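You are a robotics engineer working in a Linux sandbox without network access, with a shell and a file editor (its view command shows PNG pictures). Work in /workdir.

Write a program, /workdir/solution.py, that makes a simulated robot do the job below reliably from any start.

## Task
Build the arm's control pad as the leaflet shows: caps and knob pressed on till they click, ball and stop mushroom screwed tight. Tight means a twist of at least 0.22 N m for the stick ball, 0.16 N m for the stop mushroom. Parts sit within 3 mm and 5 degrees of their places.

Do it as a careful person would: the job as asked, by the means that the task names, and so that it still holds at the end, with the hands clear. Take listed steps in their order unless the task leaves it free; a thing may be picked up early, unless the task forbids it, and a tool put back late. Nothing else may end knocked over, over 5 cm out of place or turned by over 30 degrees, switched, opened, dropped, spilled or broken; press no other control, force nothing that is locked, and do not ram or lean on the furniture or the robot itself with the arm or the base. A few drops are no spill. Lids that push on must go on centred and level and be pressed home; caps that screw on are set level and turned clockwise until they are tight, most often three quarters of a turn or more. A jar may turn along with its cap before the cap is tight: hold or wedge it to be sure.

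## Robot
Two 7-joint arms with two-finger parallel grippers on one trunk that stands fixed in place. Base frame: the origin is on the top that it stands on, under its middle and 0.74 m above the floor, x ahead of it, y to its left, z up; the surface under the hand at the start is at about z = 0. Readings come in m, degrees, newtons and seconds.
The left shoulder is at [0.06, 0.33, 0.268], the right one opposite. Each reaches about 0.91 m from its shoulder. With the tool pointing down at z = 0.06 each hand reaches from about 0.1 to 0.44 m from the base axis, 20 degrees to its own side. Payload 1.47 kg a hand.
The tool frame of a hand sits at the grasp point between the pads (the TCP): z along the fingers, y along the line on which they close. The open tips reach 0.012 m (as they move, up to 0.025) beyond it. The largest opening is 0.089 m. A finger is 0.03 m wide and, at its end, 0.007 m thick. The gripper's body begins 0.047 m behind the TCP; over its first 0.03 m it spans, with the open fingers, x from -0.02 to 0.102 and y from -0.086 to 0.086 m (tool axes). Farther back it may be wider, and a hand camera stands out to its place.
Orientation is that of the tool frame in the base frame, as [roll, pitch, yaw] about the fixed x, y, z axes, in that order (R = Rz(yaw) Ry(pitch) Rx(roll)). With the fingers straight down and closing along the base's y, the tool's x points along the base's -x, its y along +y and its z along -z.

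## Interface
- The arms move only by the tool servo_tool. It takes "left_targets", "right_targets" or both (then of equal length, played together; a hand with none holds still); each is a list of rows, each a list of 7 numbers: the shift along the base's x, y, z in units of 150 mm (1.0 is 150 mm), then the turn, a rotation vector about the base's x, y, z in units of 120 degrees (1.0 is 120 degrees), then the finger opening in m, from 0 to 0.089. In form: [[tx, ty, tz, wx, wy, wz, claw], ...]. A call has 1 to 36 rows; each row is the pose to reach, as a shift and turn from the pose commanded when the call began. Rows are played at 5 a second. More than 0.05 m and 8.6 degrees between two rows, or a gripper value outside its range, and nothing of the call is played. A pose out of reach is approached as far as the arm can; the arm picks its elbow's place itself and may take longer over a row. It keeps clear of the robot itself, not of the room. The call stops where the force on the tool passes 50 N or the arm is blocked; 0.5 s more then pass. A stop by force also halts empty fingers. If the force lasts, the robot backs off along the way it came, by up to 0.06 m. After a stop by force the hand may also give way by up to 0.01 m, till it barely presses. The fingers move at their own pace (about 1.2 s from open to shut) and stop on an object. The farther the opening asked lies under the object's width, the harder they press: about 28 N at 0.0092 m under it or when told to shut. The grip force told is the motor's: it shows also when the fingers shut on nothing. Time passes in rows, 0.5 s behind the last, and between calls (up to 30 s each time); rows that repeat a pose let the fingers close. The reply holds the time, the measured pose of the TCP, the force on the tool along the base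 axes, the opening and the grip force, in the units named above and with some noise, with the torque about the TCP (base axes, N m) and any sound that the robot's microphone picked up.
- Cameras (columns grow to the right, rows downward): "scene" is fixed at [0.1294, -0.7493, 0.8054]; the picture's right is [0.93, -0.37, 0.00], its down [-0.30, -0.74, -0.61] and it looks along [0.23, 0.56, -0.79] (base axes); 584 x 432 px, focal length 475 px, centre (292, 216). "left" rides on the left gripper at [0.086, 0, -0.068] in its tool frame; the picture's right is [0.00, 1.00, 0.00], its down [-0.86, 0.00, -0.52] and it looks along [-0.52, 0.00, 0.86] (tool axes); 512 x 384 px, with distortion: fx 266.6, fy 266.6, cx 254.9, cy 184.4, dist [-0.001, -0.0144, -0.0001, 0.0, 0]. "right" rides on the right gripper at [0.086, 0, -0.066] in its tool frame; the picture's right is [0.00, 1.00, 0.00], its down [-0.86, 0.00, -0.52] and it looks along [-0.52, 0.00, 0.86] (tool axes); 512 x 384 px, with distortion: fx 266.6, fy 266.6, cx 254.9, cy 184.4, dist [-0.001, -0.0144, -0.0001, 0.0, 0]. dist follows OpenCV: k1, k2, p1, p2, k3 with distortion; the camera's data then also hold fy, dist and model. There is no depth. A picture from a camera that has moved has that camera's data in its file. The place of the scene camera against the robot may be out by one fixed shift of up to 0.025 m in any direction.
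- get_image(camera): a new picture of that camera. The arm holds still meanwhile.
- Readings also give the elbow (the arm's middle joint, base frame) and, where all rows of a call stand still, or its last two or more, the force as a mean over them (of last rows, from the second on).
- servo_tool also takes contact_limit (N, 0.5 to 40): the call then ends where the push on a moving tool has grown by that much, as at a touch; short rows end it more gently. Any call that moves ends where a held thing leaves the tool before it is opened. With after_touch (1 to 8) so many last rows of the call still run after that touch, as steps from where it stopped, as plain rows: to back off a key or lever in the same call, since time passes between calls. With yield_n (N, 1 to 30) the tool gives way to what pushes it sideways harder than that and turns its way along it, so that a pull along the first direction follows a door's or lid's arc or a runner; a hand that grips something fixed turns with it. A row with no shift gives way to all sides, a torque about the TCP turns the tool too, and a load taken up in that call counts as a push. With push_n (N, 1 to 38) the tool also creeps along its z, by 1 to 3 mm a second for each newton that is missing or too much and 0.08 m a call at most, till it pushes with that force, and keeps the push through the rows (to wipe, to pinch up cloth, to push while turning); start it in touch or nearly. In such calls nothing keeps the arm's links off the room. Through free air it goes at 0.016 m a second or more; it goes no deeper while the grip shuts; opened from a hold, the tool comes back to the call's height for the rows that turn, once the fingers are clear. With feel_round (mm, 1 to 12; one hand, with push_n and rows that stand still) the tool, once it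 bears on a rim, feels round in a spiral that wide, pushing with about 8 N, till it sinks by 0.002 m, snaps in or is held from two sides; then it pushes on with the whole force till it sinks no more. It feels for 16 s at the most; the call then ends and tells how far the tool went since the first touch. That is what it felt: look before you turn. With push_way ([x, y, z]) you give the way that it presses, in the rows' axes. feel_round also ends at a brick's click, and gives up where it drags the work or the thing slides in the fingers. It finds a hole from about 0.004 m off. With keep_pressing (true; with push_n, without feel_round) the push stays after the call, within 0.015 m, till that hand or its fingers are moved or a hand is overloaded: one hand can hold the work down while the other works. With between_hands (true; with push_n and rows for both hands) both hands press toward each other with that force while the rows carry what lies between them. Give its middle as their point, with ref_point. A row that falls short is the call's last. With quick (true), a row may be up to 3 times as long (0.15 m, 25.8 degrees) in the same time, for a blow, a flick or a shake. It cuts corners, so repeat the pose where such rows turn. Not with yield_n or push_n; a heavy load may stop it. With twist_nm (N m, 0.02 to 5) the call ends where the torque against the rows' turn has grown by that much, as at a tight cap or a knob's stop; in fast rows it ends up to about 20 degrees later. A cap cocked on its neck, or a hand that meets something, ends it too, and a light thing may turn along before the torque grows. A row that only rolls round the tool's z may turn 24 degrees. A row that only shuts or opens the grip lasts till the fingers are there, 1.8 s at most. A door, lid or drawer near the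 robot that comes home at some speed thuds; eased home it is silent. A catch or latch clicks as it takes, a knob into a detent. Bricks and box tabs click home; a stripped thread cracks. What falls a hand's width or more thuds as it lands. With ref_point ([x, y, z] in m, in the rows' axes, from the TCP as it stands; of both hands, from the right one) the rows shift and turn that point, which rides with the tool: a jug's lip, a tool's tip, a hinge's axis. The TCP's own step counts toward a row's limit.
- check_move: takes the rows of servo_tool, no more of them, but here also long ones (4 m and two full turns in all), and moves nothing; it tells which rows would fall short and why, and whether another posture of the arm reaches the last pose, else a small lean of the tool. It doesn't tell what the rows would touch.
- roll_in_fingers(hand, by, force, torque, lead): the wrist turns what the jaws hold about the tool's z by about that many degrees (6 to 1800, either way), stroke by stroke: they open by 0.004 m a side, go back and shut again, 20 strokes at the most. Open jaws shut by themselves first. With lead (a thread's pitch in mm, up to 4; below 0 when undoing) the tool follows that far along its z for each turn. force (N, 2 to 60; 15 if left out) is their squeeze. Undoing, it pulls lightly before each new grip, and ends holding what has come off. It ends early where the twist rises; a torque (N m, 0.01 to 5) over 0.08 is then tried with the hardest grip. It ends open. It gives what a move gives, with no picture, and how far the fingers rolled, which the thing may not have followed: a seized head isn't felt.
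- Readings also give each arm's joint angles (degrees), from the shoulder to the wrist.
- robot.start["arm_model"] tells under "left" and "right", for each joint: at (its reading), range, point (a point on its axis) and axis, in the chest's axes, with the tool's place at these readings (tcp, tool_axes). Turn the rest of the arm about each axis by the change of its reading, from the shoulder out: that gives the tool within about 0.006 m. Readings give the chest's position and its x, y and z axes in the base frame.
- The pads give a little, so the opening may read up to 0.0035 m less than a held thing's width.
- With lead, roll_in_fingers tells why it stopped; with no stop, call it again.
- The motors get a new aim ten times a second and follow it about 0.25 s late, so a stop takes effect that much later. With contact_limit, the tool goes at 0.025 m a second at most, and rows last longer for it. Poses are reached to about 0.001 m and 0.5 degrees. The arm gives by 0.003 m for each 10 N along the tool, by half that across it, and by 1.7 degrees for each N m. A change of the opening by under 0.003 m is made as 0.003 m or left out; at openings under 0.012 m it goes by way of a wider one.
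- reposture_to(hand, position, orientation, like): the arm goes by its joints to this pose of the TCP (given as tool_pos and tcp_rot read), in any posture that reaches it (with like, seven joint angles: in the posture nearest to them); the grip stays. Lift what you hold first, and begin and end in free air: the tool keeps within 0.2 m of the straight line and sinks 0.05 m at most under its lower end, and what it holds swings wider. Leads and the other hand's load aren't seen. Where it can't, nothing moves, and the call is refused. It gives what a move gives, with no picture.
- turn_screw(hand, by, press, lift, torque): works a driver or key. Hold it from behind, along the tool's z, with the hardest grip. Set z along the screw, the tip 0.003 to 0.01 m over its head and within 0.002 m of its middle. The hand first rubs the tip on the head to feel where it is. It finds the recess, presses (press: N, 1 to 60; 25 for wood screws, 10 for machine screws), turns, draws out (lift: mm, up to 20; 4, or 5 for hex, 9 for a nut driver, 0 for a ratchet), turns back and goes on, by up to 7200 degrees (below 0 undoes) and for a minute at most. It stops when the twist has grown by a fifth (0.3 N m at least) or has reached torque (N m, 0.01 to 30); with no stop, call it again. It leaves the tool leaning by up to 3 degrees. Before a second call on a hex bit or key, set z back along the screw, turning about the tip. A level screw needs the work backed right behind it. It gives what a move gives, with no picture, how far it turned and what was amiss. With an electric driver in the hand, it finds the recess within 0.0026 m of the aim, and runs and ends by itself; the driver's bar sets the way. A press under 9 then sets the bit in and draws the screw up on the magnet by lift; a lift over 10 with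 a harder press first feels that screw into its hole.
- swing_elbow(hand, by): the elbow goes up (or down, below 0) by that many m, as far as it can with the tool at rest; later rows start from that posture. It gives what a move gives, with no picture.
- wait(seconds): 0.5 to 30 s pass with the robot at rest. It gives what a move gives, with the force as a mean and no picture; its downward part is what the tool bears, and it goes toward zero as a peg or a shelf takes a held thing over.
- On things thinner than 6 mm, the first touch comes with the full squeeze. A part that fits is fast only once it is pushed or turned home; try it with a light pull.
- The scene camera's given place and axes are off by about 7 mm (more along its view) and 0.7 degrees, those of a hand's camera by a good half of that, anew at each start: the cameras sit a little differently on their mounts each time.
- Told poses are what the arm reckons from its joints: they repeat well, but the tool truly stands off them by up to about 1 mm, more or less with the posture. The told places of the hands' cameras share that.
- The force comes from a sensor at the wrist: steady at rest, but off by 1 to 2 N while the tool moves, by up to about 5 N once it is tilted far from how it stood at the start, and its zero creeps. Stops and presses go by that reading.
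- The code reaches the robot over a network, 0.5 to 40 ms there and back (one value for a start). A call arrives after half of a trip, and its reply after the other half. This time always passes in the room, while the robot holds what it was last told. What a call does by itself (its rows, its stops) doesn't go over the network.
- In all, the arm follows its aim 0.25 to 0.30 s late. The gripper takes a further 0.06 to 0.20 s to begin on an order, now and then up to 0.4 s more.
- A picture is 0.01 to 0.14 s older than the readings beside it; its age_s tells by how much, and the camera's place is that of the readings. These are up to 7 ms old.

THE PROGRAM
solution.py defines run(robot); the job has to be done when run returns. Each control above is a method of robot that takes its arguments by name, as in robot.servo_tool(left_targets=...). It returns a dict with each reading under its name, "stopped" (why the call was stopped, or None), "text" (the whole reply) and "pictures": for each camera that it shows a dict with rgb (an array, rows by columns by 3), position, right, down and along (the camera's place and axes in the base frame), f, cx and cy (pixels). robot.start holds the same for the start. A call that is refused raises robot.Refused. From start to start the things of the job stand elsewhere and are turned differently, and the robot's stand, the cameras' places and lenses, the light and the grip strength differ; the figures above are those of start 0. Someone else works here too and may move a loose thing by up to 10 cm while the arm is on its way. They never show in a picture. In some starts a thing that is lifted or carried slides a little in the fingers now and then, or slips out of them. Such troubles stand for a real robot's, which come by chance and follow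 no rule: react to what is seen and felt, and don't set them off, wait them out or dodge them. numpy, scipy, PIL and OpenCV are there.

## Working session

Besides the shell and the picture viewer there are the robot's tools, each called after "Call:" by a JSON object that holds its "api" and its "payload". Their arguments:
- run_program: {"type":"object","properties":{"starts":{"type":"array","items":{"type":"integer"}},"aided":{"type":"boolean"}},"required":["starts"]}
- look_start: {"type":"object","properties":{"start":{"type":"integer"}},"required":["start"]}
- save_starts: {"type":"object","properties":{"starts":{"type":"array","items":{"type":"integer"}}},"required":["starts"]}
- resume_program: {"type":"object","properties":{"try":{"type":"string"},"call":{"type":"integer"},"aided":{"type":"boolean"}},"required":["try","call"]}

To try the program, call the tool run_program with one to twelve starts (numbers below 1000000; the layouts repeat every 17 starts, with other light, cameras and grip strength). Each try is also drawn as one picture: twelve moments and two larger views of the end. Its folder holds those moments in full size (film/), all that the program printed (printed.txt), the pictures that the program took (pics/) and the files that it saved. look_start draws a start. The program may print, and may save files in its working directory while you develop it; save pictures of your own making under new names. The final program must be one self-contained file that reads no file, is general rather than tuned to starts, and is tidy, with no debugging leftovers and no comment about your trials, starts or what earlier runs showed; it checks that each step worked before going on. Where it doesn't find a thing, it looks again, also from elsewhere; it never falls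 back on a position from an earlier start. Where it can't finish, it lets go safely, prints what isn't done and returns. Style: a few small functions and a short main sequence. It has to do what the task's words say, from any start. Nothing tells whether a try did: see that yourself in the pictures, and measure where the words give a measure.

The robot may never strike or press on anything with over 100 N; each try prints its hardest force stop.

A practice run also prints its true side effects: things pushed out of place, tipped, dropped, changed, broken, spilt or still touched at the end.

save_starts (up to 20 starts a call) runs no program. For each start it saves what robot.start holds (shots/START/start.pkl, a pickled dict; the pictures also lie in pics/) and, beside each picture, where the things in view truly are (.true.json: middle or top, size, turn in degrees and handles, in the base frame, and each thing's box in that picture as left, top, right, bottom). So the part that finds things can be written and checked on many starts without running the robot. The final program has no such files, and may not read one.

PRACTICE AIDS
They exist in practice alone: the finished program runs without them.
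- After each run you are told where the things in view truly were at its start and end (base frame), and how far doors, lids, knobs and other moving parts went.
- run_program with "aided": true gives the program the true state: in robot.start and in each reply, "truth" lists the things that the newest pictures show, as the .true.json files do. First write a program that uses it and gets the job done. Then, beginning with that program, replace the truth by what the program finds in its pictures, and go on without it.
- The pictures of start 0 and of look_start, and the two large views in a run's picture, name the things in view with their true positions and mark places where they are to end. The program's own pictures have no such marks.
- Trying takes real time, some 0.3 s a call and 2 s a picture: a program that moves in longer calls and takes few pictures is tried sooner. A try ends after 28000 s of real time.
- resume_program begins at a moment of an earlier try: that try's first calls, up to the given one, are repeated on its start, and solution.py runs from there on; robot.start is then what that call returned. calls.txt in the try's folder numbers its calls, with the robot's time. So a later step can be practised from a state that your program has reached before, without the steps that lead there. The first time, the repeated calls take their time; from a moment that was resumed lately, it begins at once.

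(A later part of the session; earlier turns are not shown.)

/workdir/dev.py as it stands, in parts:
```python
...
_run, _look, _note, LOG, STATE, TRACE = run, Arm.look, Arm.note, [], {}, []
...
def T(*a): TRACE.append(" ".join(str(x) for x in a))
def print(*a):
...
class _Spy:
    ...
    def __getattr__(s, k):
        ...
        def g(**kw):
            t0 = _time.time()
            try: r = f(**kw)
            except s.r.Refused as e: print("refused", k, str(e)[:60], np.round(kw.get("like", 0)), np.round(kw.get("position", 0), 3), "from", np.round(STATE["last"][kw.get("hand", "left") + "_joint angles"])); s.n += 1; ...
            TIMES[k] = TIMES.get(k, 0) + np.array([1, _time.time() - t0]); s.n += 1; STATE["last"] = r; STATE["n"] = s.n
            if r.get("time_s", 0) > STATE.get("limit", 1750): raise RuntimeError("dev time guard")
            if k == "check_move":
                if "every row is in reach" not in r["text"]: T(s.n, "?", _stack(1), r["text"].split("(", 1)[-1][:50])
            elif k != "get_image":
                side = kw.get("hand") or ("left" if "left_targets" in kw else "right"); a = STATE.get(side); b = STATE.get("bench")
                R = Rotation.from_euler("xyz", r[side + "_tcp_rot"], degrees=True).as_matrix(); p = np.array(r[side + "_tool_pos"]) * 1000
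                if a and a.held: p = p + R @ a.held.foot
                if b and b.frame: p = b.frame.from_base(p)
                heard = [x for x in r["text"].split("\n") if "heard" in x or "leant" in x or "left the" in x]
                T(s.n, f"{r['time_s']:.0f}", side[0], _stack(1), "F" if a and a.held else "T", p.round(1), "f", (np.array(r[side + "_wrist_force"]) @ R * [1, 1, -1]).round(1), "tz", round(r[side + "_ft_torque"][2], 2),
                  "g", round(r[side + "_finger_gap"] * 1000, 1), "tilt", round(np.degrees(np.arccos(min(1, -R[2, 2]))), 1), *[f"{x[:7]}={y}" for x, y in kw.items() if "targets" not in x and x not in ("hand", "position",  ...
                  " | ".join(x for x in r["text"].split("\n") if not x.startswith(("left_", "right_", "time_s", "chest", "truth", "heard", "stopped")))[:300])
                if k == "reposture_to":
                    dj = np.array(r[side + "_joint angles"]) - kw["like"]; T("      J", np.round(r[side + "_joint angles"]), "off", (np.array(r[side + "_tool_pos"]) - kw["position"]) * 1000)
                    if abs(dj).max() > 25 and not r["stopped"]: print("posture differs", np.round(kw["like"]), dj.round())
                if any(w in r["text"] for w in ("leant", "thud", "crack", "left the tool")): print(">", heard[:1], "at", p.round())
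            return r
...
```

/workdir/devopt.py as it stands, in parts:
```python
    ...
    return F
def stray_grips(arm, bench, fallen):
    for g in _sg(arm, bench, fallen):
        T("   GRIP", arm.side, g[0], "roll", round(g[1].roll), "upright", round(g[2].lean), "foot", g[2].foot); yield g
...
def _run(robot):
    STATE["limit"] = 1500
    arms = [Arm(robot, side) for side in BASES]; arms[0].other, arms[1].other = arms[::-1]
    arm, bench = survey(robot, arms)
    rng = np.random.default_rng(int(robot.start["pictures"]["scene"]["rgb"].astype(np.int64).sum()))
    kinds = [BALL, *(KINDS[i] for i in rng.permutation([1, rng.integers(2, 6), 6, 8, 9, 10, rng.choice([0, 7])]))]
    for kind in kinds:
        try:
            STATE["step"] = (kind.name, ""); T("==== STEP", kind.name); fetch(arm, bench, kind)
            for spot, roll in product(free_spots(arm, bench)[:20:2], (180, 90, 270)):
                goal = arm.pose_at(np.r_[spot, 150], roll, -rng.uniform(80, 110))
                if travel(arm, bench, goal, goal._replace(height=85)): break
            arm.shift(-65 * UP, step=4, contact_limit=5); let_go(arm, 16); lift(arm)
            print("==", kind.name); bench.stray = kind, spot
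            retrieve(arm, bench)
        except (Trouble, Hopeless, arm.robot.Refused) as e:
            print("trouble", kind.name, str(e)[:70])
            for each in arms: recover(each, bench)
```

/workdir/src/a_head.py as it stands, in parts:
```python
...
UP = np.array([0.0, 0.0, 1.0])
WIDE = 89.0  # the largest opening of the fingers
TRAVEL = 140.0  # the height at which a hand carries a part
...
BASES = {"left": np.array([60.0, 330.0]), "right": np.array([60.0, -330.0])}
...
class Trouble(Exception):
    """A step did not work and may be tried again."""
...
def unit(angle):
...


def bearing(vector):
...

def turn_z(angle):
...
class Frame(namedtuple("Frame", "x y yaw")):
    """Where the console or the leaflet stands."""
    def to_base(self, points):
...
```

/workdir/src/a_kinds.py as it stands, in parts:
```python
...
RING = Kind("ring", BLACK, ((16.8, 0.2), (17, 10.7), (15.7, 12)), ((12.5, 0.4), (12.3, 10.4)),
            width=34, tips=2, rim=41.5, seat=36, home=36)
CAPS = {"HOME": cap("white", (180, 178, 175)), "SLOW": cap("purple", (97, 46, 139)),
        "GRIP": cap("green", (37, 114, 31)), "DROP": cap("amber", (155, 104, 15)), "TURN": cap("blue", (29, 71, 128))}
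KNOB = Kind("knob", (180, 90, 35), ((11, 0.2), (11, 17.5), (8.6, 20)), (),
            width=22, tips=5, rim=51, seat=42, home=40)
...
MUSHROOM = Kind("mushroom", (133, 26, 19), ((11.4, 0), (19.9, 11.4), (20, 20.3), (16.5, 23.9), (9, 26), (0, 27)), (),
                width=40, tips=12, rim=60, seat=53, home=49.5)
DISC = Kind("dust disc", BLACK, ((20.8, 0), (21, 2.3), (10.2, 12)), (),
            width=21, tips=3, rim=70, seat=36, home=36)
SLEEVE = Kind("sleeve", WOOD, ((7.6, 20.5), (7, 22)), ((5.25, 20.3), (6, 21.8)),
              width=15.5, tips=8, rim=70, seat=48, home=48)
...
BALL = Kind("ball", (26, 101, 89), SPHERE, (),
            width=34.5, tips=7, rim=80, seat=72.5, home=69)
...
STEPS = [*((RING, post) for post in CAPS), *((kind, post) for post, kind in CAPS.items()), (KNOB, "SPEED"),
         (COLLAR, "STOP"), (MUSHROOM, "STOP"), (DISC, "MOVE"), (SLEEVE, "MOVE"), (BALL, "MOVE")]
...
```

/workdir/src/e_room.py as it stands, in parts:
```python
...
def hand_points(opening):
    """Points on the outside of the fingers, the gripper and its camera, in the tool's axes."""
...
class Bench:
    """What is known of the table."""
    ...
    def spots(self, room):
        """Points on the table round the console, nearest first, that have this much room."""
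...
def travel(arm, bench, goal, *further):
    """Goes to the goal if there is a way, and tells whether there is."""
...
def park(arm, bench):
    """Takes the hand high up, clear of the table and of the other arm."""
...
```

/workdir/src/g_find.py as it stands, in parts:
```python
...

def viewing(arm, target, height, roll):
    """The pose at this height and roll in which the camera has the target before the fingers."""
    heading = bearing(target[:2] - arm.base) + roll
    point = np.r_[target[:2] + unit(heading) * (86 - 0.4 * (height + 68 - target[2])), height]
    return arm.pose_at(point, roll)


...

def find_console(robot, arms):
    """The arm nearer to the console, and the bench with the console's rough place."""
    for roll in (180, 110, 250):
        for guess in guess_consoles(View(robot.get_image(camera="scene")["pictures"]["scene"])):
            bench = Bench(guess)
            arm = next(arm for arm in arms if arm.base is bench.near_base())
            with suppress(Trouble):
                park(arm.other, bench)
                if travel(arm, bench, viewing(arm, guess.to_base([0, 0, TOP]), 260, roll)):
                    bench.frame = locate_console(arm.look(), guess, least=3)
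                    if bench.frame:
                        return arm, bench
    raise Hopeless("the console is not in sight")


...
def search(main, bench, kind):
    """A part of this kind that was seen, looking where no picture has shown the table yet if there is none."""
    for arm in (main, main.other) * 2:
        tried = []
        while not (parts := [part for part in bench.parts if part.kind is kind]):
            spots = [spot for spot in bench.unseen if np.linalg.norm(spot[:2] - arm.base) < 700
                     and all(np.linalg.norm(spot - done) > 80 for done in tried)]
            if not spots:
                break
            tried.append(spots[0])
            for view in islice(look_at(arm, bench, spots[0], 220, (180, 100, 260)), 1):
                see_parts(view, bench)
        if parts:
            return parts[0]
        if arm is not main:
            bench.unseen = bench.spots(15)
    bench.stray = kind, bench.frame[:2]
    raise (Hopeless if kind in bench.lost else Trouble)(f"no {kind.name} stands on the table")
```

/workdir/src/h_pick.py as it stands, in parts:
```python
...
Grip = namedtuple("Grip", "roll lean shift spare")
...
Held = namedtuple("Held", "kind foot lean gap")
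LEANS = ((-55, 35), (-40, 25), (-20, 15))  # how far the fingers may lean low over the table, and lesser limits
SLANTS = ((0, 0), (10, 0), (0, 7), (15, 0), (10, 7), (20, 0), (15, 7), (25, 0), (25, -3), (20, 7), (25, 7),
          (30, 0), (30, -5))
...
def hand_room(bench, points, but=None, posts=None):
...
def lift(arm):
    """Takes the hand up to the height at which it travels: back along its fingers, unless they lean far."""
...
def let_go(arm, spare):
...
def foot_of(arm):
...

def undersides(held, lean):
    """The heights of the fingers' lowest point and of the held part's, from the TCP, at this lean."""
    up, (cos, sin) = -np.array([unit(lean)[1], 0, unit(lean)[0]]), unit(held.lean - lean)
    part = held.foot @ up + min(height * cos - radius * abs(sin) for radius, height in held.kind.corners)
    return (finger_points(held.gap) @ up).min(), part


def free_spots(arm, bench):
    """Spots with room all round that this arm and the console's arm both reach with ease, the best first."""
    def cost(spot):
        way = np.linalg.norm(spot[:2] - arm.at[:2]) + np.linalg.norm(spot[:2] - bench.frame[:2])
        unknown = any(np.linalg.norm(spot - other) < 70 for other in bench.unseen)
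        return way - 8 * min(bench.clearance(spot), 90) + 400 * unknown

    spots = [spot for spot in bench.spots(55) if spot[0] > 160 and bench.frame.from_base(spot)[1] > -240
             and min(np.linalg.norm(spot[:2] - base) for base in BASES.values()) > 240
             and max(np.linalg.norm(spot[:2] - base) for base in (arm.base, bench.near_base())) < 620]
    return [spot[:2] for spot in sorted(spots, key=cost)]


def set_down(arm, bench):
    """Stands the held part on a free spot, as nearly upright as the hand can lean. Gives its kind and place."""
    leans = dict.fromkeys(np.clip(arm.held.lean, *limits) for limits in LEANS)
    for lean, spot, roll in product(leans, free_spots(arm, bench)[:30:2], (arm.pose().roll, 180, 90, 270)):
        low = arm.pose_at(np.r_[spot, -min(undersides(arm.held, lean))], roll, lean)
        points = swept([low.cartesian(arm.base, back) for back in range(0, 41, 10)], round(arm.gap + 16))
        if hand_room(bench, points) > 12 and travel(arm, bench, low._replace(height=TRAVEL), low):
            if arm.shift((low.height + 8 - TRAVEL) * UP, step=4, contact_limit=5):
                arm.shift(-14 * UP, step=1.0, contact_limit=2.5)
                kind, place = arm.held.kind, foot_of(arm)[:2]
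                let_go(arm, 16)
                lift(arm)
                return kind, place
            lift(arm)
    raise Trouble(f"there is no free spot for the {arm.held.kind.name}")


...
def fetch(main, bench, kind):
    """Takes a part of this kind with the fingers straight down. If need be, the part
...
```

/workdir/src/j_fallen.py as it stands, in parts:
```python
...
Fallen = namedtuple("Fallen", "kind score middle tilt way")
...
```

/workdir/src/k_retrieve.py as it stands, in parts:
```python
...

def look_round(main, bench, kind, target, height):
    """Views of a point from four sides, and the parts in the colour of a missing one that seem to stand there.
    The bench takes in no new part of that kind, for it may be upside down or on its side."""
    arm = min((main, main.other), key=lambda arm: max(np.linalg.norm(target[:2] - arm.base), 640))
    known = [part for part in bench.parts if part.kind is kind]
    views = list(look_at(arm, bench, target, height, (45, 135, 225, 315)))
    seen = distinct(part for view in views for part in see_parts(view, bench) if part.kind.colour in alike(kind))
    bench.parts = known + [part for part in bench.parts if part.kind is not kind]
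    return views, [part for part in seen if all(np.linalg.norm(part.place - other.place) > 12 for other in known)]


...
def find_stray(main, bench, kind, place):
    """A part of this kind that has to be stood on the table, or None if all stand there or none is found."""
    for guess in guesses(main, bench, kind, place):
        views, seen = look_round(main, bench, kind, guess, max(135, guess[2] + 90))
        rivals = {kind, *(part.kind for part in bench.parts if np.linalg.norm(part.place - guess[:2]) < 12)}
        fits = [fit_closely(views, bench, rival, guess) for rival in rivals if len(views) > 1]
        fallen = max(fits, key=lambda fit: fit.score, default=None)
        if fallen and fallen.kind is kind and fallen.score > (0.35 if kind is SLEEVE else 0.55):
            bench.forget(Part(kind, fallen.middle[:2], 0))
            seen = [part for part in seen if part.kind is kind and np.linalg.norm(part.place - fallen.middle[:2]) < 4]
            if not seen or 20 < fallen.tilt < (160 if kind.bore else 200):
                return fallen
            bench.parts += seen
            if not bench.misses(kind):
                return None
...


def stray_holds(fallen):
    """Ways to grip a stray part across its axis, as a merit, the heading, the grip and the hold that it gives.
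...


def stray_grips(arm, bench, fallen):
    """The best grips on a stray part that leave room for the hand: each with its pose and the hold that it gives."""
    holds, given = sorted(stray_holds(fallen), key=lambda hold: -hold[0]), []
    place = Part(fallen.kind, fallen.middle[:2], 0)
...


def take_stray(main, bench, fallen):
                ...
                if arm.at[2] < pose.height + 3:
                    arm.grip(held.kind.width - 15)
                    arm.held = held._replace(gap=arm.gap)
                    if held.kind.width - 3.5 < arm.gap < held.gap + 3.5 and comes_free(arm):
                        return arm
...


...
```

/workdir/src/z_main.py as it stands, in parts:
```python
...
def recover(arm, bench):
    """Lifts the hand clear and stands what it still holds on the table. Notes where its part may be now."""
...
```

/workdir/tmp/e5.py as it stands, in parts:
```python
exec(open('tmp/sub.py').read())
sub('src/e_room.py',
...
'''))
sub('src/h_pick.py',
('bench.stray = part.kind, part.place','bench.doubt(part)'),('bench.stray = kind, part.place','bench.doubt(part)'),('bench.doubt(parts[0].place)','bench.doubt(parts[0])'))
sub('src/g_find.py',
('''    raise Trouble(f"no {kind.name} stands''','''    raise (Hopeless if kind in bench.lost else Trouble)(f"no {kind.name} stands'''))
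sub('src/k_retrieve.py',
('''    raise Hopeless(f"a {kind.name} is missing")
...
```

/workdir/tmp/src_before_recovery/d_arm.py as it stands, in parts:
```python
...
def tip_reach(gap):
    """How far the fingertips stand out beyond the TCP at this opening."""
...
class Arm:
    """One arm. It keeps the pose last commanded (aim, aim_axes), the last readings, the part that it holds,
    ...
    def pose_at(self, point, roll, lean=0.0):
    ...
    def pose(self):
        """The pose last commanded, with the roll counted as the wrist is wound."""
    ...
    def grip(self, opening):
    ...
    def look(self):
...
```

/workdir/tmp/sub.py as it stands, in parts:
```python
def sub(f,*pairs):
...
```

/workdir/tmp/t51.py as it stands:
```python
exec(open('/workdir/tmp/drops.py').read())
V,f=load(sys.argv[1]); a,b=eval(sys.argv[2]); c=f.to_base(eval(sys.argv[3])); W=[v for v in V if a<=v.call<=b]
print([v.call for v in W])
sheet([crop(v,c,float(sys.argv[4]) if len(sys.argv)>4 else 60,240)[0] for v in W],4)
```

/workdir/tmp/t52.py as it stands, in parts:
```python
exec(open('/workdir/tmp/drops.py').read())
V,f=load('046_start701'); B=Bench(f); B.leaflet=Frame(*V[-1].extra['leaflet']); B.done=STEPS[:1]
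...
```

Call:
{"api": "run_program", "payload": {"starts": [702,703,704,705,706,707], "aided": true}}

```text
start 702: the program ran to its end; ended at 1500 s after 696 calls; force stops 0; side effects: pad dust is still touched; picture: runs/047_start702/film.png
truly, at the start (base frame, m): pad console middle [0.316, 0.163, 0.04], turned -134.0 degrees; button ring middle [0.357, 0.015, 0.006], turned -178.0 degrees; button ring middle [0.173, 0.303, 0.006], turned -51.0 degrees; button ring middle [0.516, 0.464, 0.006], turned 114.0 degrees; button ring middle [0.475, 0.133, 0.006], turned -3.0 degrees; dust disc middle [0.281, 0.397, 0.006], turned 60.0 degrees; stick sleeve middle [0.175, -0.083, 0.011], turned -137.0 degrees; stop collar middle [0.097, 0.166, 0.006], turned 140.0 degrees; button cap middle [0.24, 0.276, 0.01], turned -70.0 degrees; button cap middle [0.185, 0.204, 0.01], turned 62.0 degrees; button cap middle [0.068, 0.081, 0.01], turned 166.0 degrees; button cap middle [0.531, 0.283, 0.01], turned -61.0 degrees; stick ball middle [0.222, -0.06, 0.016], turned -146.0 degrees; stop mushroom middle [0.304, -0.053, 0.014], turned -34.0 degrees; speed knob middle [0.525, 0.349, 0.01], turned -79.0 degrees; leaflet middle [0.549, -0.025, 0.133], turned -140.0 degrees
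truly, at the end (base frame, m): pad console middle [0.316, 0.163, 0.04], turned -134.0 degrees; button ring middle [0.357, 0.015, 0.006], turned -178.0 degrees; button ring middle [0.173, 0.303, 0.006], turned -51.0 degrees; button ring middle [0.516, 0.464, 0.006], turned 114.0 degrees; button ring middle [0.475, 0.133, 0.006], turned -3.0 degrees; dust disc middle [0.368, 0.444, 0.006], turned 124.0 degrees; stick sleeve middle [0.122, -0.055, 0.011], turned 80.0 degrees; stop collar middle [0.392, 0.5, 0.006], turned 20.0 degrees; button cap middle [0.461, 0.265, 0.01], turned -131.0 degrees; button cap middle [0.531, 0.283, 0.01], turned -61.0 degrees; stick ball middle [0.424, 0.392, 0.016], turned 25.0 degrees; stop mushroom middle [0.223, -0.108, 0.014], turned 133.0 degrees; speed knob middle [0.626, 0.303, 0.01], turned -162.0 degrees
37 == ball
56 fit 2.4  [199  40  16] t180 true 180 e1
90 fit 1.6  [-218  -86   19] t30 true 87 e3
120 fit 1.6  [-249  -92   18] t30 true 87 e3
151 fit 1.7  [-249 -116   17] t105 true 108 e1
182 fit 1.6  [-239  -83   16] t0 true 0 e1
197 == white cap
217 fit 0.9  [228 -46  10] t0 true 0 e2
239 fit 0.4  [175 217  14] t90
257 fit 0.2  [  -2 -199   13] t165
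341 == knob
360 fit 2.9  [-377  -29   13] t135 true 134 e0
392 fit 2.2  [-338   65   11] t90 true 90 e0
424 fit 2.4  [-315  124   10] t0 true 0 e0
449 refused reposture_to it found no way there; nothing moved [ 75.  54.  30.  94. -85. 128. 150.] [ 0.24 -0.14  0.15] from [ 73.  14.  14. 126. -42.  88.  75.]
451 refused reposture_to it found no way there; nothing moved [  59.   67.   55.   94. -104.  146.  148.] [ 0.24 -0.14  0.15] from [ 67.  40.  33. 110. -72. 116. 111.]
461 == collar
480 fit 1.3  [-318 -140   24] t90 true 90 e1
511 fit 2.5  [-295 -181    7] t180 true 0 e1
539 == green cap
558 fit 2.1  [-174   32   10] t0 true 0 e1
560 posture differs [ 74.  -1.  -0. 133.  -0.  47.   0.] [-37.  -0.  37.   0.   1.  -0.  -0.]
570 > ['the left wrist leant on something, up to 48 N'] at [270.  47. 101.]
572 == sleeve
593 fit 1.7  [293  14  11] t165 true 180 e4
605 > ['the left wrist leant on something, up to 16 N'] at [303. 104.  83.]
607 == mushroom
626 fit 1.3  [258  42  20] t90 true 90 e1
658 fit 1.9  [260 121  14] t0 true 0 e1
672 == dust disc
691 fit 2.1  [-237 -159    6] t180 true 180 e1
696 ~~~~~~~~~~~~~~~~~~~~^^^^^^^^^^^^^^^^^^^^^^^^^^^^^^
  File "solution.py", line 1606, in g
    if r.get("time_s", 0) > STATE.get("limit", 1750): raise RuntimeError("dev time guard")
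                                                      ^^^^^^^^^^^^^^^^^^^^^^^^^^^^^^^^^^^^
RuntimeError: dev time guard

696 {'get_image': [203.0, 209.0], 'reposture_to': [310.0, 791.0], 'servo_tool': [181.0, 392.0]} cpu 319 pictures 202 real 1780 sim 1500

start 703: the program ran to its end; ended at 1501 s after 593 calls; force stops 0; side effects: none; picture: runs/047_start703/film.png
truly, at the start (base frame, m): pad console middle [0.347, 0.111, 0.04], turned -135.0 degrees; button ring middle [0.145, -0.081, 0.006], turned 152.0 degrees; button ring middle [0.497, 0.444, 0.006], turned 77.0 degrees; button ring middle [0.413, 0.466, 0.006], turned -122.0 degrees; button ring middle [0.464, 0.297, 0.006], turned -25.0 degrees; button ring middle [0.65, 0.243, 0.006], turned -31.0 degrees; dust disc middle [0.532, 0.213, 0.006], turned 39.0 degrees; stick sleeve middle [0.124, 0.105, 0.011], turned -83.0 degrees; stop collar middle [0.192, -0.03, 0.006], turned -43.0 degrees; button cap middle [0.294, 0.234, 0.01], turned 93.0 degrees; button cap middle [0.174, -0.189, 0.01], turned 142.0 degrees; button cap middle [0.209, 0.207, 0.01], turned 52.0 degrees; button cap middle [0.377, -0.042, 0.01], turned 56.0 degrees; button cap middle [0.505, 0.089, 0.01], turned 114.0 degrees; stick ball middle [0.113, 0.022, 0.016], turned 148.0 degrees; stop mushroom middle [0.039, -0.146, 0.014], turned 109.0 degrees
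truly, at the end (base frame, m): pad console middle [0.347, 0.111, 0.04], turned -135.0 degrees; button ring middle [0.145, -0.081, 0.006], turned 152.0 degrees; button ring middle [0.497, 0.444, 0.006], turned 77.0 degrees; button ring middle [0.393, 0.53, 0.006], turned -116.0 degrees; button ring middle [0.464, 0.297, 0.006], turned -25.0 degrees; button ring middle [0.65, 0.243, 0.006], turned -31.0 degrees; dust disc middle [0.559, 0.202, 0.006], turned -4.0 degrees; stick sleeve middle [0.326, 0.217, 0.011], turned 84.0 degrees; stop collar middle [0.192, -0.03, 0.006], turned -43.0 degrees; button cap middle [0.294, 0.234, 0.01], turned 93.0 degrees; button cap middle [0.174, -0.189, 0.01], turned 142.0 degrees; button cap middle [0.209, 0.207, 0.01], turned 52.0 degrees; button cap middle [0.553, 0.308, 0.01], turned -55.0 degrees; button cap middle [0.505, 0.089, 0.01], turned 114.0 degrees; stick ball middle [0.329, 0.382, 0.016], turned -12.0 degrees; speed knob middle [0.215, 0.367, 0.01], turned -5.0 degrees
35 > ['the left wrist leant on something, up to 55 N'] at [ -95. -132.  110.]
36 > ['the left wrist leant on something, up to 6 N'] at [-119. -150.  102.]
37 == ball
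56 fit 1.6  [ -92 -143   19] t30 true 59 e1
87 fit 1.6  [-151 -179   18] t30 true 47 e1
118 fit 1.6  [-181 -202   17] t15 true 0 e1
123 trouble ring the ring is not where it was seen
137 == dust disc
156 fit 2.2  [-227   28    6] t180 true 180 e2
188 fit 2.1  [-208   95    6] t180 true 180 e1
219 fit 2.2  [-197   81    6] t180 true 180 e1
250 fit 2.1  [-195   76    6] t180 true 180 e1
281 fit 2.1  [-200   92    6] t180 true 180 e1
312 fit 2.2  [-201   93    6] t180 true 180 e2
344 fit 2.1  [-217  110    6] t180 true 180 e1
376 fit 2.1  [-186   65    6] t180 true 180 e1
407 fit 2.2  [-197   86    6] t180 true 180 e2
439 fit 2.1  [-221  101    6] t180 true 180 e1
470 fit 2.1  [-199   81    6] t180 true 180 e1
502 fit 2.2  [-212   91    6] t180 true 180 e1
515 trouble dust disc the dust disc cannot be stood upright
530 == white cap
549 fit 1.8  [-285   10   10] t0 true 0 e2
564 == sleeve
583 fit 0.6  [ -91 -274   14] t150
592 fit 1.1  [-61 -90   9] t180 true 180 e2
592 trouble sleeve the sleeve lies where no hand gets at it
593                                 ^^^^^^^^^^^^^^^^^^
  File "solution.py", line 1606, in g
    if r.get("time_s", 0) > STATE.get("limit", 1750): raise RuntimeError("dev time guard")
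                                                      ^^^^^^^^^^^^^^^^^^^^^^^^^^^^^^^^^^^^
RuntimeError: dev time guard

593 {'get_image': [160.0, 169.0], 'reposture_to': [241.0, 717.0], 'servo_tool': [192.0, 475.0]} cpu 440 pictures 159 real 1884 sim 1501

start 704: the program ran to its end; ended at 1281 s after 594 calls; force stops 0; side effects: none; picture: runs/047_start704/film.png
truly, at the start (base frame, m): pad console middle [0.34, -0.221, 0.04], turned -88.0 degrees; button ring middle [0.552, -0.514, 0.006], turned 4.0 degrees; button ring middle [0.153, 0.077, 0.006], turned 173.0 degrees; button ring middle [0.173, -0.216, 0.006], turned 14.0 degrees; button ring middle [0.276, 0.054, 0.006], turned -101.0 degrees; button ring middle [0.481, -0.062, 0.006], turned -179.0 degrees; dust disc middle [0.287, 0.134, 0.006], turned 52.0 degrees; stick sleeve middle [0.076, -0.494, 0.011], turned -116.0 degrees; stop collar middle [0.206, -0.394, 0.006], turned -59.0 degrees; button cap middle [0.211, -0.153, 0.01], turned 29.0 degrees; button cap middle [0.374, -0.569, 0.01], turned -64.0 degrees; button cap middle [0.497, -0.236, 0.01], turned 138.0 degrees; button cap middle [0.313, -0.571, 0.01], turned 102.0 degrees; button cap middle [0.45, 0.021, 0.01], turned 13.0 degrees; stick ball middle [0.29, -0.432, 0.016], turned 83.0 degrees; stop mushroom middle [0.484, -0.382, 0.014], turned 64.0 degrees
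truly, at the end (base frame, m): 
32 > ['the right wrist leant on something, up to 55 N'] at [181. -47. 142.]
33 > ['heard: thud'] at [208. -60. 132.]
34 == ball
53 fit 1.7  [193 -59  17] t105 true 108 e1
83 fit 1.7  [237 -32  16] t0 true 0 e0
96 == mushroom
115 fit 1.4  [267  99  20] t90 true 90 e1
146 fit 1.9  [247  88  16] t15 true 0 e2
161 == knob
180 fit 2.2  [304 -50  10] t90
212 fit 2.3  [ 283 -151   10] t0 true 0 e1
227 == green cap
246 fit 2.7  [ 390 -175   10] t180 true 180 e0
278 fit 1.5  [ 389 -131   15] t90 true 90 e0
308 fit 2.2  [ 396 -161   10] t0 true 0 e1
336 == ring
355 fit 1.1  [-267  -36   16] t90 true 90 e1
362 refused reposture_to it found no way there; nothing moved [ 83.  13.  -0. 126. -50.  78. 143.] [0.27 0.02 0.14] from [ 70.   6.   5. 126. -30.  58. -58.]
362 refused reposture_to it found no way there; nothing moved [ 55.  15.  30. 126. -54.  83. 146.] [0.27 0.02 0.14] from [ 70.   6.   5. 126. -30.  58. -58.]
387 fit 1.9  [-233  -23    6] t0 true 0 e1
401 == white cap
420 fit 2.3  [415 -46  10] t180 true 180 e1
451 fit 1.2  [405 -70  16] t90 true 90 e1
482 fit 1.9  [415 -64  10] t0 true 0 e0
510 == sleeve
529 fit 0.7  [ 337 -174    8] t90 true 90 e0
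560 fit 1.6  [317 -47  10] t180
571 refused reposture_to it found no way there; nothing moved [ 70.  50.  30.  98. -80. 124. 151.] [0.27 0.11 0.15] from [ 67.  11.  15. 128. -40.  86.  76.]
573 refused reposture_to it found no way there; nothing moved [ 53.  63.  55.  98. -97. 141. 152.] [0.27 0.11 0.15] from [ 59.  37.  36. 113. -69. 114. 114.]
580 == dust disc
593 "last"][kw.get("hand", "left") + "_joint angles"])); s.n += 1; raise
                                                                                                                                                ~~~~~~~~~~~~~^^^^^^^^^^^^^^^^^^^^^^^^^^^^^^^^^^^^^^^^^^
KeyError: 'right_joint angles'

593 {'get_image': [163.0, 174.0], 'reposture_to': [237.0, 641.0], 'servo_tool': [189.0, 428.0]} cpu 237 pictures 162 real 1549 sim 0

start 705: the program ran to its end; ended at 1502 s after 624 calls; force stops 0; side effects: none; picture: runs/047_start705/film.png
truly, at the start (base frame, m): pad console middle [0.354, -0.201, 0.04], turned -91.0 degrees; button ring middle [0.083, -0.246, 0.006], turned 40.0 degrees; button ring middle [0.315, 0.055, 0.006], turned -5.0 degrees; button ring middle [0.444, 0.158, 0.006], turned -86.0 degrees; button ring middle [0.484, -0.029, 0.006], turned -127.0 degrees; button ring middle [0.478, 0.098, 0.006], turned -84.0 degrees; dust disc middle [0.145, 0.038, 0.006], turned -83.0 degrees; stick sleeve middle [0.52, -0.397, 0.011], turned 91.0 degrees; stop collar middle [0.496, -0.222, 0.006], turned 1.0 degrees; button cap middle [0.101, -0.1, 0.01], turned 124.0 degrees; button cap middle [0.432, -0.598, 0.01], turned -153.0 degrees; button cap middle [0.083, 0.052, 0.01], turned 88.0 degrees; button cap middle [0.223, -0.104, 0.01], turned -3.0 degrees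; stick ball middle [0.393, -0.438, 0.016], turned -107.0 degrees; stop mushroom middle [0.291, -0.528, 0.014], turned -178.0 degrees; speed knob middle [0.421, 0.024, 0.01], turned 132.0 degrees
truly, at the end (base frame, m): pad console middle [0.354, -0.201, 0.04], turned -91.0 degrees; button ring middle [0.083, -0.246, 0.006], turned 40.0 degrees; button ring middle [0.315, 0.055, 0.006], turned -5.0 degrees; button ring middle [0.444, 0.158, 0.006], turned -86.0 degrees; button ring middle [0.484, -0.029, 0.006], turned -127.0 degrees; button ring middle [0.478, 0.098, 0.006], turned -84.0 degrees; dust disc middle [0.134, -0.034, 0.006], turned 33.0 degrees; stick sleeve middle [0.52, -0.397, 0.011], turned 91.0 degrees; stop collar middle [0.496, -0.222, 0.006], turned 1.0 degrees; button cap middle [0.101, -0.1, 0.01], turned 124.0 degrees; button cap middle [0.432, -0.598, 0.01], turned -153.0 degrees; button cap middle [0.083, 0.052, 0.01], turned 88.0 degrees; button cap middle [0.223, -0.104, 0.01], turned -3.0 degrees; stick ball middle [0.388, -0.445, 0.016], turned 167.0 degrees; stop mushroom middle [0.291, -0.528, 0.014], turned -178.0 degrees; speed knob middle [0.421, 0.024, 0.01], turned 132.0 degrees
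34 == ball
52 fit 2.2  [327  -1  16] t165 true 159 e1
61 refused reposture_to it found no way there; nothing moved [ -91.  -50.   55.  174.  107.   76. -125.] [ 0.38 -0.44  0.14] from [-64. -28.  32. 155.  66.  76. -89.]
86 fit 1.7  [227  30  18] t30 true 60 e3
116 fit 1.7  [235  30  19] t30 true 87 e2
146 fit 1.7  [243  34  19] t30 true 87 e2
177 fit 1.8  [265  62  19] t30 true 47 e1
208 fit 1.7  [244  58  18] t30 true 47 e1
238 fit 1.8  [244  34  16] t0 true 0 e1
252 == dust disc
271 fit 2.2  [-239 -105    6] t180 true 180 e1
303 fit 2.2  [-237 -201    7] t180 true 180 e1
337 fit 2.1  [-247 -103    6] t180 true 180 e1
369 fit 2.1  [-227 -200    7] t180 true 180 e1
403 fit 2.1  [-130 -166    7] t180 true 180 e1
434 fit 2.1  [-177 -235    6] t180 true 180 e1
468 fit 2.1  [-186 -145    7] t180 true 180 e1
469 refused reposture_to it found no way there; nothing moved [  5. -53.  55. 168.  89.  58.  85.] [ 0.21 -0.02  0.14] from [ 34. -34.  28. 158.  45.  52. -25.]
502 fit 2.2  [-256 -200    6] t180 true 180 e1
536 fit 2.1  [-127 -173    6] t180 true 180 e1
568 fit 2.1  [-241 -194    6] t180 true 180 e1
602 fit 2.1  [-138 -170    7] t180 true 180 e1
624                                 ^^^^^^^^^^^^^^^^^^
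  File "solution.py", line 1606, in g
    if r.get("time_s", 0) > STATE.get("limit", 1750): raise RuntimeError("dev time guard")
                                                      ^^^^^^^^^^^^^^^^^^^^^^^^^^^^^^^^^^^^
RuntimeError: dev time guard

624 {'get_image': [160.0, 166.0], 'reposture_to': [257.0, 702.0], 'servo_tool': [205.0, 486.0]} cpu 326 pictures 159 real 1747 sim 1502

start 706: the program ran to its end; ended at 1289 s after 598 calls; force stops 0; side effects: none; picture: runs/047_start706/film.png
truly, at the start (base frame, m): pad console middle [0.36, -0.2, 0.04], turned -90.0 degrees; button ring middle [0.184, -0.288, 0.006], turned -118.0 degrees; button ring middle [0.181, -0.199, 0.006], turned -39.0 degrees; button ring middle [0.209, 0.023, 0.006], turned -147.0 degrees; button ring middle [0.494, -0.261, 0.006], turned 65.0 degrees; button ring middle [0.369, 0.057, 0.006], turned 158.0 degrees; dust disc middle [0.442, 0.009, 0.006], turned 144.0 degrees; stick sleeve middle [0.331, -0.506, 0.011], turned -134.0 degrees; stop collar middle [0.393, -0.422, 0.006], turned 135.0 degrees; button cap middle [0.091, -0.039, 0.01], turned -87.0 degrees; button cap middle [0.311, -0.4, 0.01], turned 82.0 degrees; button cap middle [0.277, 0.163, 0.01], turned -23.0 degrees; button cap middle [0.286, -0.469, 0.01], turned -87.0 degrees; button cap middle [0.149, -0.041, 0.01], turned -70.0 degrees; stick ball middle [0.485, -0.184, 0.016], turned 29.0 degrees; stop mushroom middle [0.211, -0.448, 0.014], turned -20.0 degrees
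truly, at the end (base frame, m): 
26 trouble ball the ball is not where it was seen
53 == blue cap
72 fit 2.7  [-320  -78   10] t180 true 180 e1
103 fit 1.4  [-334  -71   15] t90 true 90 e1
135 fit 2.1  [-361  -16   10] t0 true 0 e0
146 refused reposture_to it found no way there; nothing moved [ 74.  49.  30.  97. -80. 121. 150.] [0.24 0.13 0.15] from [ 82.  12.  -7. 124. -41.  91. 100.]
148 refused reposture_to it found no way there; nothing moved [ 57.  61.  55.  97. -96. 138. 151.] [0.24 0.13 0.15] from [ 71.  36.  23. 111. -68. 114. 125.]
151 > ['the right wrist leant on something, up to 41 N'] at [-323. -122.   99.]
152 > ['the right wrist leant on something, up to 8 N'] at [-331. -150.   93.]
153 > ['the right wrist leant on something, up to 4 N'] at [-331. -150.  140.]
153 == knob
172 fit 2.3  [-304   -6   10] t90
202 fit 2.4  [-340   77   10] t0
216 == sleeve
235 fit 0.6  [374  25   8] t90 true 90 e0
267 fit 1.6  [377  -6  11] t165
275 refused reposture_to it found no way there; nothing moved [ -76.   16.    0.  137.   49.   98. -160.] [ 0.3  -0.5   0.15] from [-32. -35.  -0. 164.   0.  52.  -0.]
281 == white cap
300 fit 1.9  [321 -86  10] t180
332 fit 1.0  [299 -41  16] t90
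363 fit 1.7  [291 -53  10] t0
377 == dust disc
396 fit 1.7  [-302  120    6] t0
423 == mushroom
442 fit 2.1  [ 317 -144   13] t180
451 refused reposture_to it found no way there; nothing moved [-77. -54.   0. 179.  44.  52.  81.] [ 0.21 -0.53  0.14] from [-50. -24.  -2. 156.  11.  72. 122.]
480 fit 1.3  [ 315 -156   20] t90
510 fit 1.4  [ 323 -156   18] t60
540 fit 1.8  [ 328 -149   14] t0
577 > ['the right wrist leant on something, up to 34 N'] at [-105. -170.  102.]
579 == ring
598 fit 2.0  [-119 -196    6] t0
598 {'get_image': [165.0, 174.0], 'reposture_to': [234.0, 615.0], 'servo_tool': [195.0, 430.0]} cpu 247 pictures 164 real 1531 sim 0

start 707: the program ran to its end; ended at 1504 s after 631 calls; force stops 0; side effects: none; picture: runs/047_start707/film.png
truly, at the start (base frame, m): pad console middle [0.354, -0.229, 0.04], turned -93.0 degrees; button ring middle [0.583, -0.489, 0.006], turned 68.0 degrees; button ring middle [0.513, -0.13, 0.006], turned -49.0 degrees; button ring middle [0.474, 0.062, 0.006], turned 144.0 degrees; button ring middle [0.503, -0.325, 0.006], turned -10.0 degrees; button ring middle [0.312, -0.012, 0.006], turned -68.0 degrees; dust disc middle [0.06, -0.091, 0.006], turned -84.0 degrees; stick sleeve middle [0.48, -0.438, 0.011], turned -159.0 degrees; stop collar middle [0.107, -0.438, 0.006], turned -63.0 degrees; button cap middle [0.225, -0.194, 0.01], turned 97.0 degrees; button cap middle [0.23, -0.493, 0.01], turned 29.0 degrees; button cap middle [0.174, -0.196, 0.01], turned 165.0 degrees; button cap middle [0.169, -0.085, 0.01], turned 135.0 degrees; stick ball middle [0.407, -0.452, 0.016], turned 74.0 degrees; stop mushroom middle [0.317, -0.445, 0.014], turned 3.0 degrees; speed knob middle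 [0.556, 0.114, 0.01], turned 133.0 degrees
truly, at the end (base frame, m): pad console middle [0.354, -0.229, 0.04], turned -93.0 degrees; button ring middle [0.526, -0.525, 0.006], turned 50.0 degrees; button ring middle [0.513, -0.13, 0.006], turned -49.0 degrees; button ring middle [0.474, 0.062, 0.006], turned 144.0 degrees; button ring middle [0.503, -0.325, 0.006], turned -10.0 degrees; button ring middle [0.312, -0.012, 0.006], turned -68.0 degrees; dust disc middle [0.14, 0.037, 0.006], turned 171.0 degrees; stick sleeve middle [0.316, -0.569, 0.011], turned -131.0 degrees; stop collar middle [0.107, -0.438, 0.006], turned -63.0 degrees; button cap middle [0.229, -0.519, 0.01], turned 82.0 degrees; button cap middle [0.451, -0.023, 0.01], turned 158.0 degrees; stick ball middle [0.398, -0.529, 0.016], turned 118.0 degrees; stop mushroom middle [0.319, -0.459, 0.014], turned -16.0 degrees; speed knob middle [0.556, 0.114, 0.01], turned 133.0 degrees
36 > ['the right wrist leant on something, up to 43 N'] at [212.  70. 130.]
37 > ['the right wrist leant on something, up to 8 N'] at [241.  60. 120.]
38 == ball
57 fit 1.8  [228  57  17] t105 true 108 e1
87 fit 1.7  [298  56  16] t0 true 0 e1
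100 == ring
119 fit 1.1  [281 187  17] t90 true 90 e0
150 fit 1.9  [288 184   6] t0 true 0 e1
163 == sleeve
182 fit 0.8  [280 118   8] t90 true 90 e1
214 fit 1.8  [342 -24  10] t180 true 0 e1
227 == mushroom
246 fit 2.4  [183 -67  13] t180 true 180 e1
254 refused reposture_to it found no way there; nothing moved [-46. -20.  -0. 156.  35.  65.  45.] [ 0.32 -0.44  0.14] from [ -94.  -30.   24.  168.   56.   86. -151.]
254 refused reposture_to it found no way there; nothing moved [-78. -23.  30. 154.  44.  72.  37.] [ 0.32 -0.44  0.14] from [ -94.  -30.   24.  168.   56.   86. -151.]
280 fit 1.3  [208  15  20] t90 true 90 e1
310 fit 1.4  [226 -29  18] t60 true 56 e1
341 fit 1.9  [232 -27  14] t0 true 0 e1
352 > ['the right wrist leant on something, up to 54 N'] at [276. -96. 127.]
353 > ['heard: thud'] at [ 299. -120.  118.]
354 == amber cap
373 fit 2.8  [209 -60  10] t180 true 180 e1
404 fit 1.5  [ 284 -113   15] t90 true 90 e0
436 fit 2.2  [ 296 -112    9] t0 true 0 e1
457 trouble white cap the white cap is not where it was seen
473 > ['the right wrist leant on something, up to 42 N'] at [-253. -207.   93.]
474 > ['the right wrist leant on something, up to 29 N'] at [-244. -180.   89.]
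475 > ['the right wrist leant on something, up to 22 N'] at [-240. -180.  141.]
475 == dust disc
494 fit 2.1  [-196 -169    6] t180 true 180 e1
526 fit 2.1  [-233 -216    6] t180 true 180 e1
559 fit 2.1  [-250 -222    6] t180 true 180 e1
594 fit 2.1  [-258 -232    6] t180 true 180 e1
628 fit 2.1  [-256 -226    6] t180 true 180 e0
631 ~~~~~~~~~~~~~~~~~~~~^^^^^^^^^^^^^^^^^^^^^^^^^^^^^^
  File "solution.py", line 1606, in g
    if r.get("time_s", 0) > STATE.get("limit", 1750): raise RuntimeError("dev time guard")
                                                      ^^^^^^^^^^^^^^^^^^^^^^^^^^^^^^^^^^^^
RuntimeError: dev time guard

631 {'get_image': [171.0, 186.0], 'reposture_to': [260.0, 766.0], 'servo_tool': [198.0, 460.0]} cpu 316 pictures 170 real 1810 sim 1504
```

```bash
cd /workdir; export OMP_NUM_THREADS=1; sed -n '/== white cap/,/STEP/p' runs/047_start702/trace.txt | grep -v "      J\|LOOK\|look_at" | cut -c1-150 | head -20; python3 tmp/t51.py 047_start702 "(200,217)" "[228,-46,10]" 50
```

```text
PRINT == white cap
   SCAN [210.  30.   0.] 4 [[312.0, -14.0, 9.0], [228.0, -46.0, 9.0]]
fit 2.3 RIVAL blue cap [228 -46  10] t0 true 0 e2
PRINT fit 0.9  [228 -46  10] t0 true 0 e2
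   SCAN [ 29. 217.   0.] 4 [[167.0, 208.0, 25.0]]
PRINT fit 0.4  [175 217  14] t90
   SCAN [  23. -151.    0.] 4 [[2.0, -195.0, 9.0]]
fit 1.9 RIVAL ring [  -1 -200    7] t0 true 0 e2
PRINT fit 0.2  [  -2 -199   13] t165
   SCAN [ 204. -338.    0.] 4 []
   SCAN [-158.   36.    0.] 4 []
   SCAN [-164. -331.    0.] 4 []
   SCAN [-338.  223.    0.] 4 []
   SCAN [-345. -144.    0.] 4 []
   SCAN [-525.   43.    0.] 4 []
   SCAN [-532. -325.    0.] 4 []
==== STEP knob
[201, 203, 205, 207, 209, 212, 214, 217]
```

View /workdir/tmp/a.png

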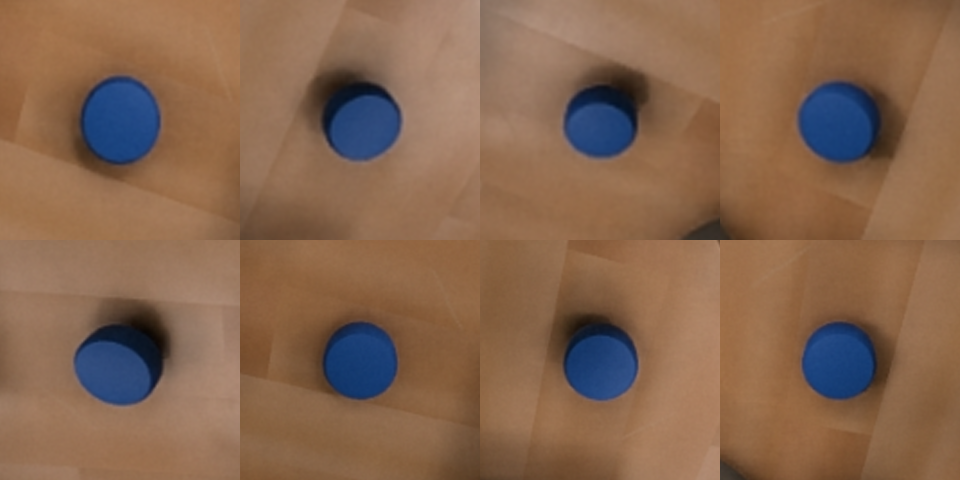

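```bash
cd /workdir; export OMP_NUM_THREADS=1; cat > tmp/e6.py <<'EOF'
exec(open('tmp/sub.py').read())
sub('src/g_find.py',
(('def viewing(','def find_console'),'''def viewing(arm, target, height, roll, lean=0):
    """The pose at this height, roll and lean in which the camera has the target before the fingers."""
    heading, (behind, above, _) = bearing(target[:2] - arm.base) + roll, turn_z(-lean) @ [86, 68, 0]
    ahead = np.tan(np.radians(21.8 + lean)) * (height + above - target[2])
    return arm.pose_at(np.r_[target[:2] + unit(heading) * (behind - ahead), height], roll, lean)


def look_at(arm, bench, target, stances):
    """A view of a point from the first height, roll and lean that the arm can take, or None."""
    park(arm.other, bench)
    arm.grip(WIDE)
    goals = (viewing(arm, target, *stance) for stance in stances)
    there = any(travel(arm, bench, goal._replace(radius=np.clip(goal.radius, 195, 620))) for goal in goals)
    return arm.look() if there else None


'''),
('for view in islice(look_at(arm, bench, spots[0], 220, (180, 100, 260)), 1):','if view := look_at(arm, bench, spots[0], product([220], (180, 100, 260))):'))
sub('src/h_pick.py',
('''LEANS = ((-55, 35), (-40, 25), (-20, 15))  # how far the fingers may lean low over the table, and lesser limits
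''',''),
(('def undersides(','def free_spots'),'''def last_leans(held):
    """The leans at which a part may be set down, the most upright first. The dust disc falls back if it is
    let go on its edge, so for it the hand leans further, though the camera then keeps it off the table."""
    limits = (-55, 62 if held.kind is DISC else 35), (-40, 25), (-20, 15)
    return list(dict.fromkeys(min(max(held.lean, least), most) for least, most in limits))


def undersides(held, lean):
    """The heights of the hand's lowest point and of the held part's, from the TCP, at this lean."""
    up, (cos, sin) = -np.insert(unit(lean)[::-1], 1, 0), unit(held.lean - lean)
    part = held.foot @ up + min(height * cos - radius * abs(sin) for radius, height in held.kind.corners)
    points = hand_points(round(held.gap))
    return (points @ up - 8 * (points[:, 2] < -46)).min(), part


'''),
(('    leans = dict.fromkeys(np.clip','        low = arm'),'''    rolls = arm.pose().roll, 180, 90, 270
    for lean, spot, roll in product(last_leans(arm.held), free_spots(arm, bench)[:30:2], rolls):
'''),
(('        if hand_room(bench, points) > 12 and travel','    raise Trouble(f"there is no free'),'''        if hand_room(bench, points) > 12 and travel(arm, bench, low._replace(height=TRAVEL), low):
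            if arm.shift((low.height + 8 - TRAVEL) * UP, step=4, contact_limit=5):
                arm.shift((-14 if lean < 40 else -8) * UP, step=1.0, contact_limit=2.5)
            if arm.at[2] < low.height + 14:
                kind, place = arm.held.kind, foot_of(arm)[:2]
                let_go(arm, 16)
                lift(arm)
                return kind, place
            lift(arm)
'''))
sub('src/k_retrieve.py',
('''def look_round(main, bench, kind, target, height):
    """Views of a point from four sides,''','''def look_round(main, bench, kind, target, height, leans=(0,)):
    """Views of a point from four sides,'''),
('''    views = list(look_at(arm, bench, target, height, (45, 135, 225, 315)))
''','''    views = [view for lean, roll in product(leans, (45, 135, 225, 315))
             if (view := look_at(arm, bench, target, [(height + more - lean / 2, roll, lean) for more in (0, 85)]))]
'''),
('max(135, guess[2] + 90))','max(135, guess[2] + 90), (0, 40) if kind is BALL else (0,))'),
(('def stray_holds','def stray_grips'),'''def stray_hold(fallen, heading, lean):
    """A merit for gripping a stray part with the tool turned so, the part's width there and the lean at which it is
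    then upright. Gripped across its axis it can be turned up; by its ends, or a ball anyhow, it can only be moved."""
    along, across = unit(fallen.tilt)[1] * unit(fallen.way - heading)
    if abs(across) > 0.95 and fallen.kind is not BALL:
        return -150, fallen.kind.height, lean
    turn = 180 if fallen.kind.bore else 360
    upright = (bearing([unit(fallen.tilt)[0], along]) + lean + 10 + turn / 2) % turn - 10 - turn / 2
    merit = -100 * abs(across) ** 1.5 if abs(across) < 0.3 or fallen.kind is BALL else -np.inf
    return merit, 2 * fallen.kind.radius, upright


def stray_holds(bench, fallen):
    """Grips on a stray part, each with a merit, the part's middle in the tool's axes and the hold that it gives.
    The best let the hand set the part down upright, and without a drop, by leaning the other way."""
    kind = fallen.kind
    headings = [*fallen.way + np.arange(0, 360, 15), *bench.frame.yaw + np.arange(0, 360, 90)]
    for heading, lean in product(headings, (-55, -45, -30, -15, 0, 15, 25, 35)):
        worth, width, upright = stray_hold(fallen, heading, lean)
        for shift, depth in product((0, 7, -7, 11, -11), (9, 6, 3, 3 * (kind is BALL))) if worth > -np.inf else ():
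            middle = np.array([shift, 0, tip_reach(width) - depth])
            held = Held(kind, middle + kind.height / 2 * np.insert(unit(upright)[::-1], 1, 0), upright, width)
            last = last_leans(held)[0]
            drop = max(0, -np.subtract(*undersides(held, last))) * (kind is not DISC)
            merit = (worth + 3 * min(depth, 6) - max(abs(upright - last), 10) - 1.5 * drop
                     - 0.1 * (abs(lean) + abs(last) + shift ** 2))
            yield from ((merit + spare / 2, Grip(heading, lean, shift, spare), middle, held) for spare in (16, 8))


'''),
('stray_holds(fallen), key','stray_holds(bench, fallen), key'),
('''                    arm.grip(held.kind.width - 15)
''','''                    narrowest = min(held.kind.width, held.gap)
                    arm.grip(narrowest - 15)
'''),
('if held.kind.width - 3.5 < arm.gap','if narrowest - 3.5 < arm.gap'))
s=open('dev.py').read()
s=s.replace('np.round(STATE["last"][kw.get("hand", "left") + "_joint angles"])); s.n','"" ); s.n').replace('print("refused", k,','T("refused", k,')
open('dev.py','w').write(s)
EOF
python3 tmp/e6.py; sed -i 's/kinds = \[BALL, .*/kinds = [BALL, DISC, BALL, DISC]/; s/-rng.uniform(80, 110)/-rng.uniform(95, 110)/; s/arm.shift(-65 \* UP, step=4, contact_limit=5); //; s/np.r_\[spot, 150\]/np.r_[spot, 175]/; s/, goal._replace(height=85)//; s/fetch(arm, bench, kind)$/refetch(arm, bench, kind)/' tmp/dev_topple.py
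cat >> tmp/dev_topple.py <<'EOF'
def refetch(arm, bench, kind):
    try: fetch(arm, bench, kind)
    except Trouble: recover(arm, bench); fetch(arm, bench, kind)
EOF
cat tmp/dev_drop.py tmp/dev_topple.py > devopt.py; ./build.sh; cat > tmp/t53.py <<'EOF'
exec(open('/workdir/tmp/drops.py').read())
B=Bench(Frame(340,-220,-90))
class A:
    base=BASES['right']; pose_at=Arm.pose_at
for K,uvz,tilt,way in ((DISC,(-250,-50,6),180,0),(DISC,(-40,0,42),0,0),(SLEEVE,(-61,-88,11),0,0),(SLEEVE,(-61,-88,7.6),90,-90),(SLEEVE,(-61,-91.5,7.6),90,0),(KNOB,(20,-91.5,11),90,-90),(BALL,(20,-97.5,17),135,-60),(CAPS['HOME'],(20,-95,10),180,0),(RING,(20,-87,17),90,0),(CAPS['HOME'],(25,-8,46),180,0),(BALL,(25,-8,56),105,0),(MUSHROOM,(80,5,56),180,0)):
    B.done=STEPS[:[k for k,_ in STEPS].index(K)]; t=time.time()
    G=list(islice(stray_grips(A(),B,Fallen(K,1,B.frame.to_base(uvz),tilt,way)),3))
    print(K.name,uvz,tilt,[(tuple(int(x) for x in g),round(h.lean),round(h.gap)) for g,p,h in G],round(time.time()-t,1))
EOF
python3 tmp/t53.py
```

```text
1750 solution.py
dust disc (-250, -50, 6) 180 [((0, -55, -11, 16), 125, 42), ((15, -55, -11, 16), 125, 42), ((30, -55, -11, 16), 125, 42)] 12.3
dust disc (-40, 0, 42) 0 [((75, 0, 0, 16), 0, 42), ((90, 0, 0, 16), 0, 42), ((255, 0, 0, 16), 0, 42)] 6.4
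sleeve (-61, -88, 11) 0 [((0, 0, -11, 16), 0, 15), ((0, 15, -11, 16), 15, 15), ((180, -15, 11, 16), -15, 15)] 22.0
sleeve (-61, -88, 7.6) 90 [((0, 0, -11, 16), 0, 22)] 23.0
sleeve (-61, -91.5, 7.6) 90 [((0, 0, -7, 16), -90, 15), ((0, 15, -7, 16), -75, 15), ((180, -15, 7, 16), 75, 15)] 8.6
knob (20, -91.5, 11) 90 [((0, 0, -7, 16), 0, 20), ((180, 0, 7, 16), 0, 20), ((0, -15, -11, 16), -15, 20)] 11.2
ball (20, -97.5, 17) 135 [((165, 15, 11, 8), -130, 34), ((165, 0, 7, 8), -145, 34), ((180, 0, 0, 16), -153, 34)] 20.1
white cap (20, -95, 10) 180 [((0, 25, 0, 16), -155, 29), ((0, 15, -7, 16), -165, 29), ((0, 0, -7, 16), -180, 29)] 15.4
ring (20, -87, 17) 90 [((0, 15, -11, 16), -75, 34), ((0, 25, -11, 16), -65, 34), ((0, 0, -11, 16), -90, 34)] 2.1
white cap (25, -8, 46) 180 [((90, -55, -11, 16), 125, 29), ((270, -55, -11, 16), 125, 29), ((-90, -55, -11, 16), 125, 29)] 5.5
ball (25, -8, 56) 105 [((180, 35, 11, 16), -70, 34), ((180, -30, -11, 16), -135, 34)] 30.8
mushroom (80, 5, 56) 180 [((240, 25, 0, 8), -155, 40), ((240, 35, 0, 8), -145, 40), ((45, -55, -11, 16), 125, 40)] 8.9
```

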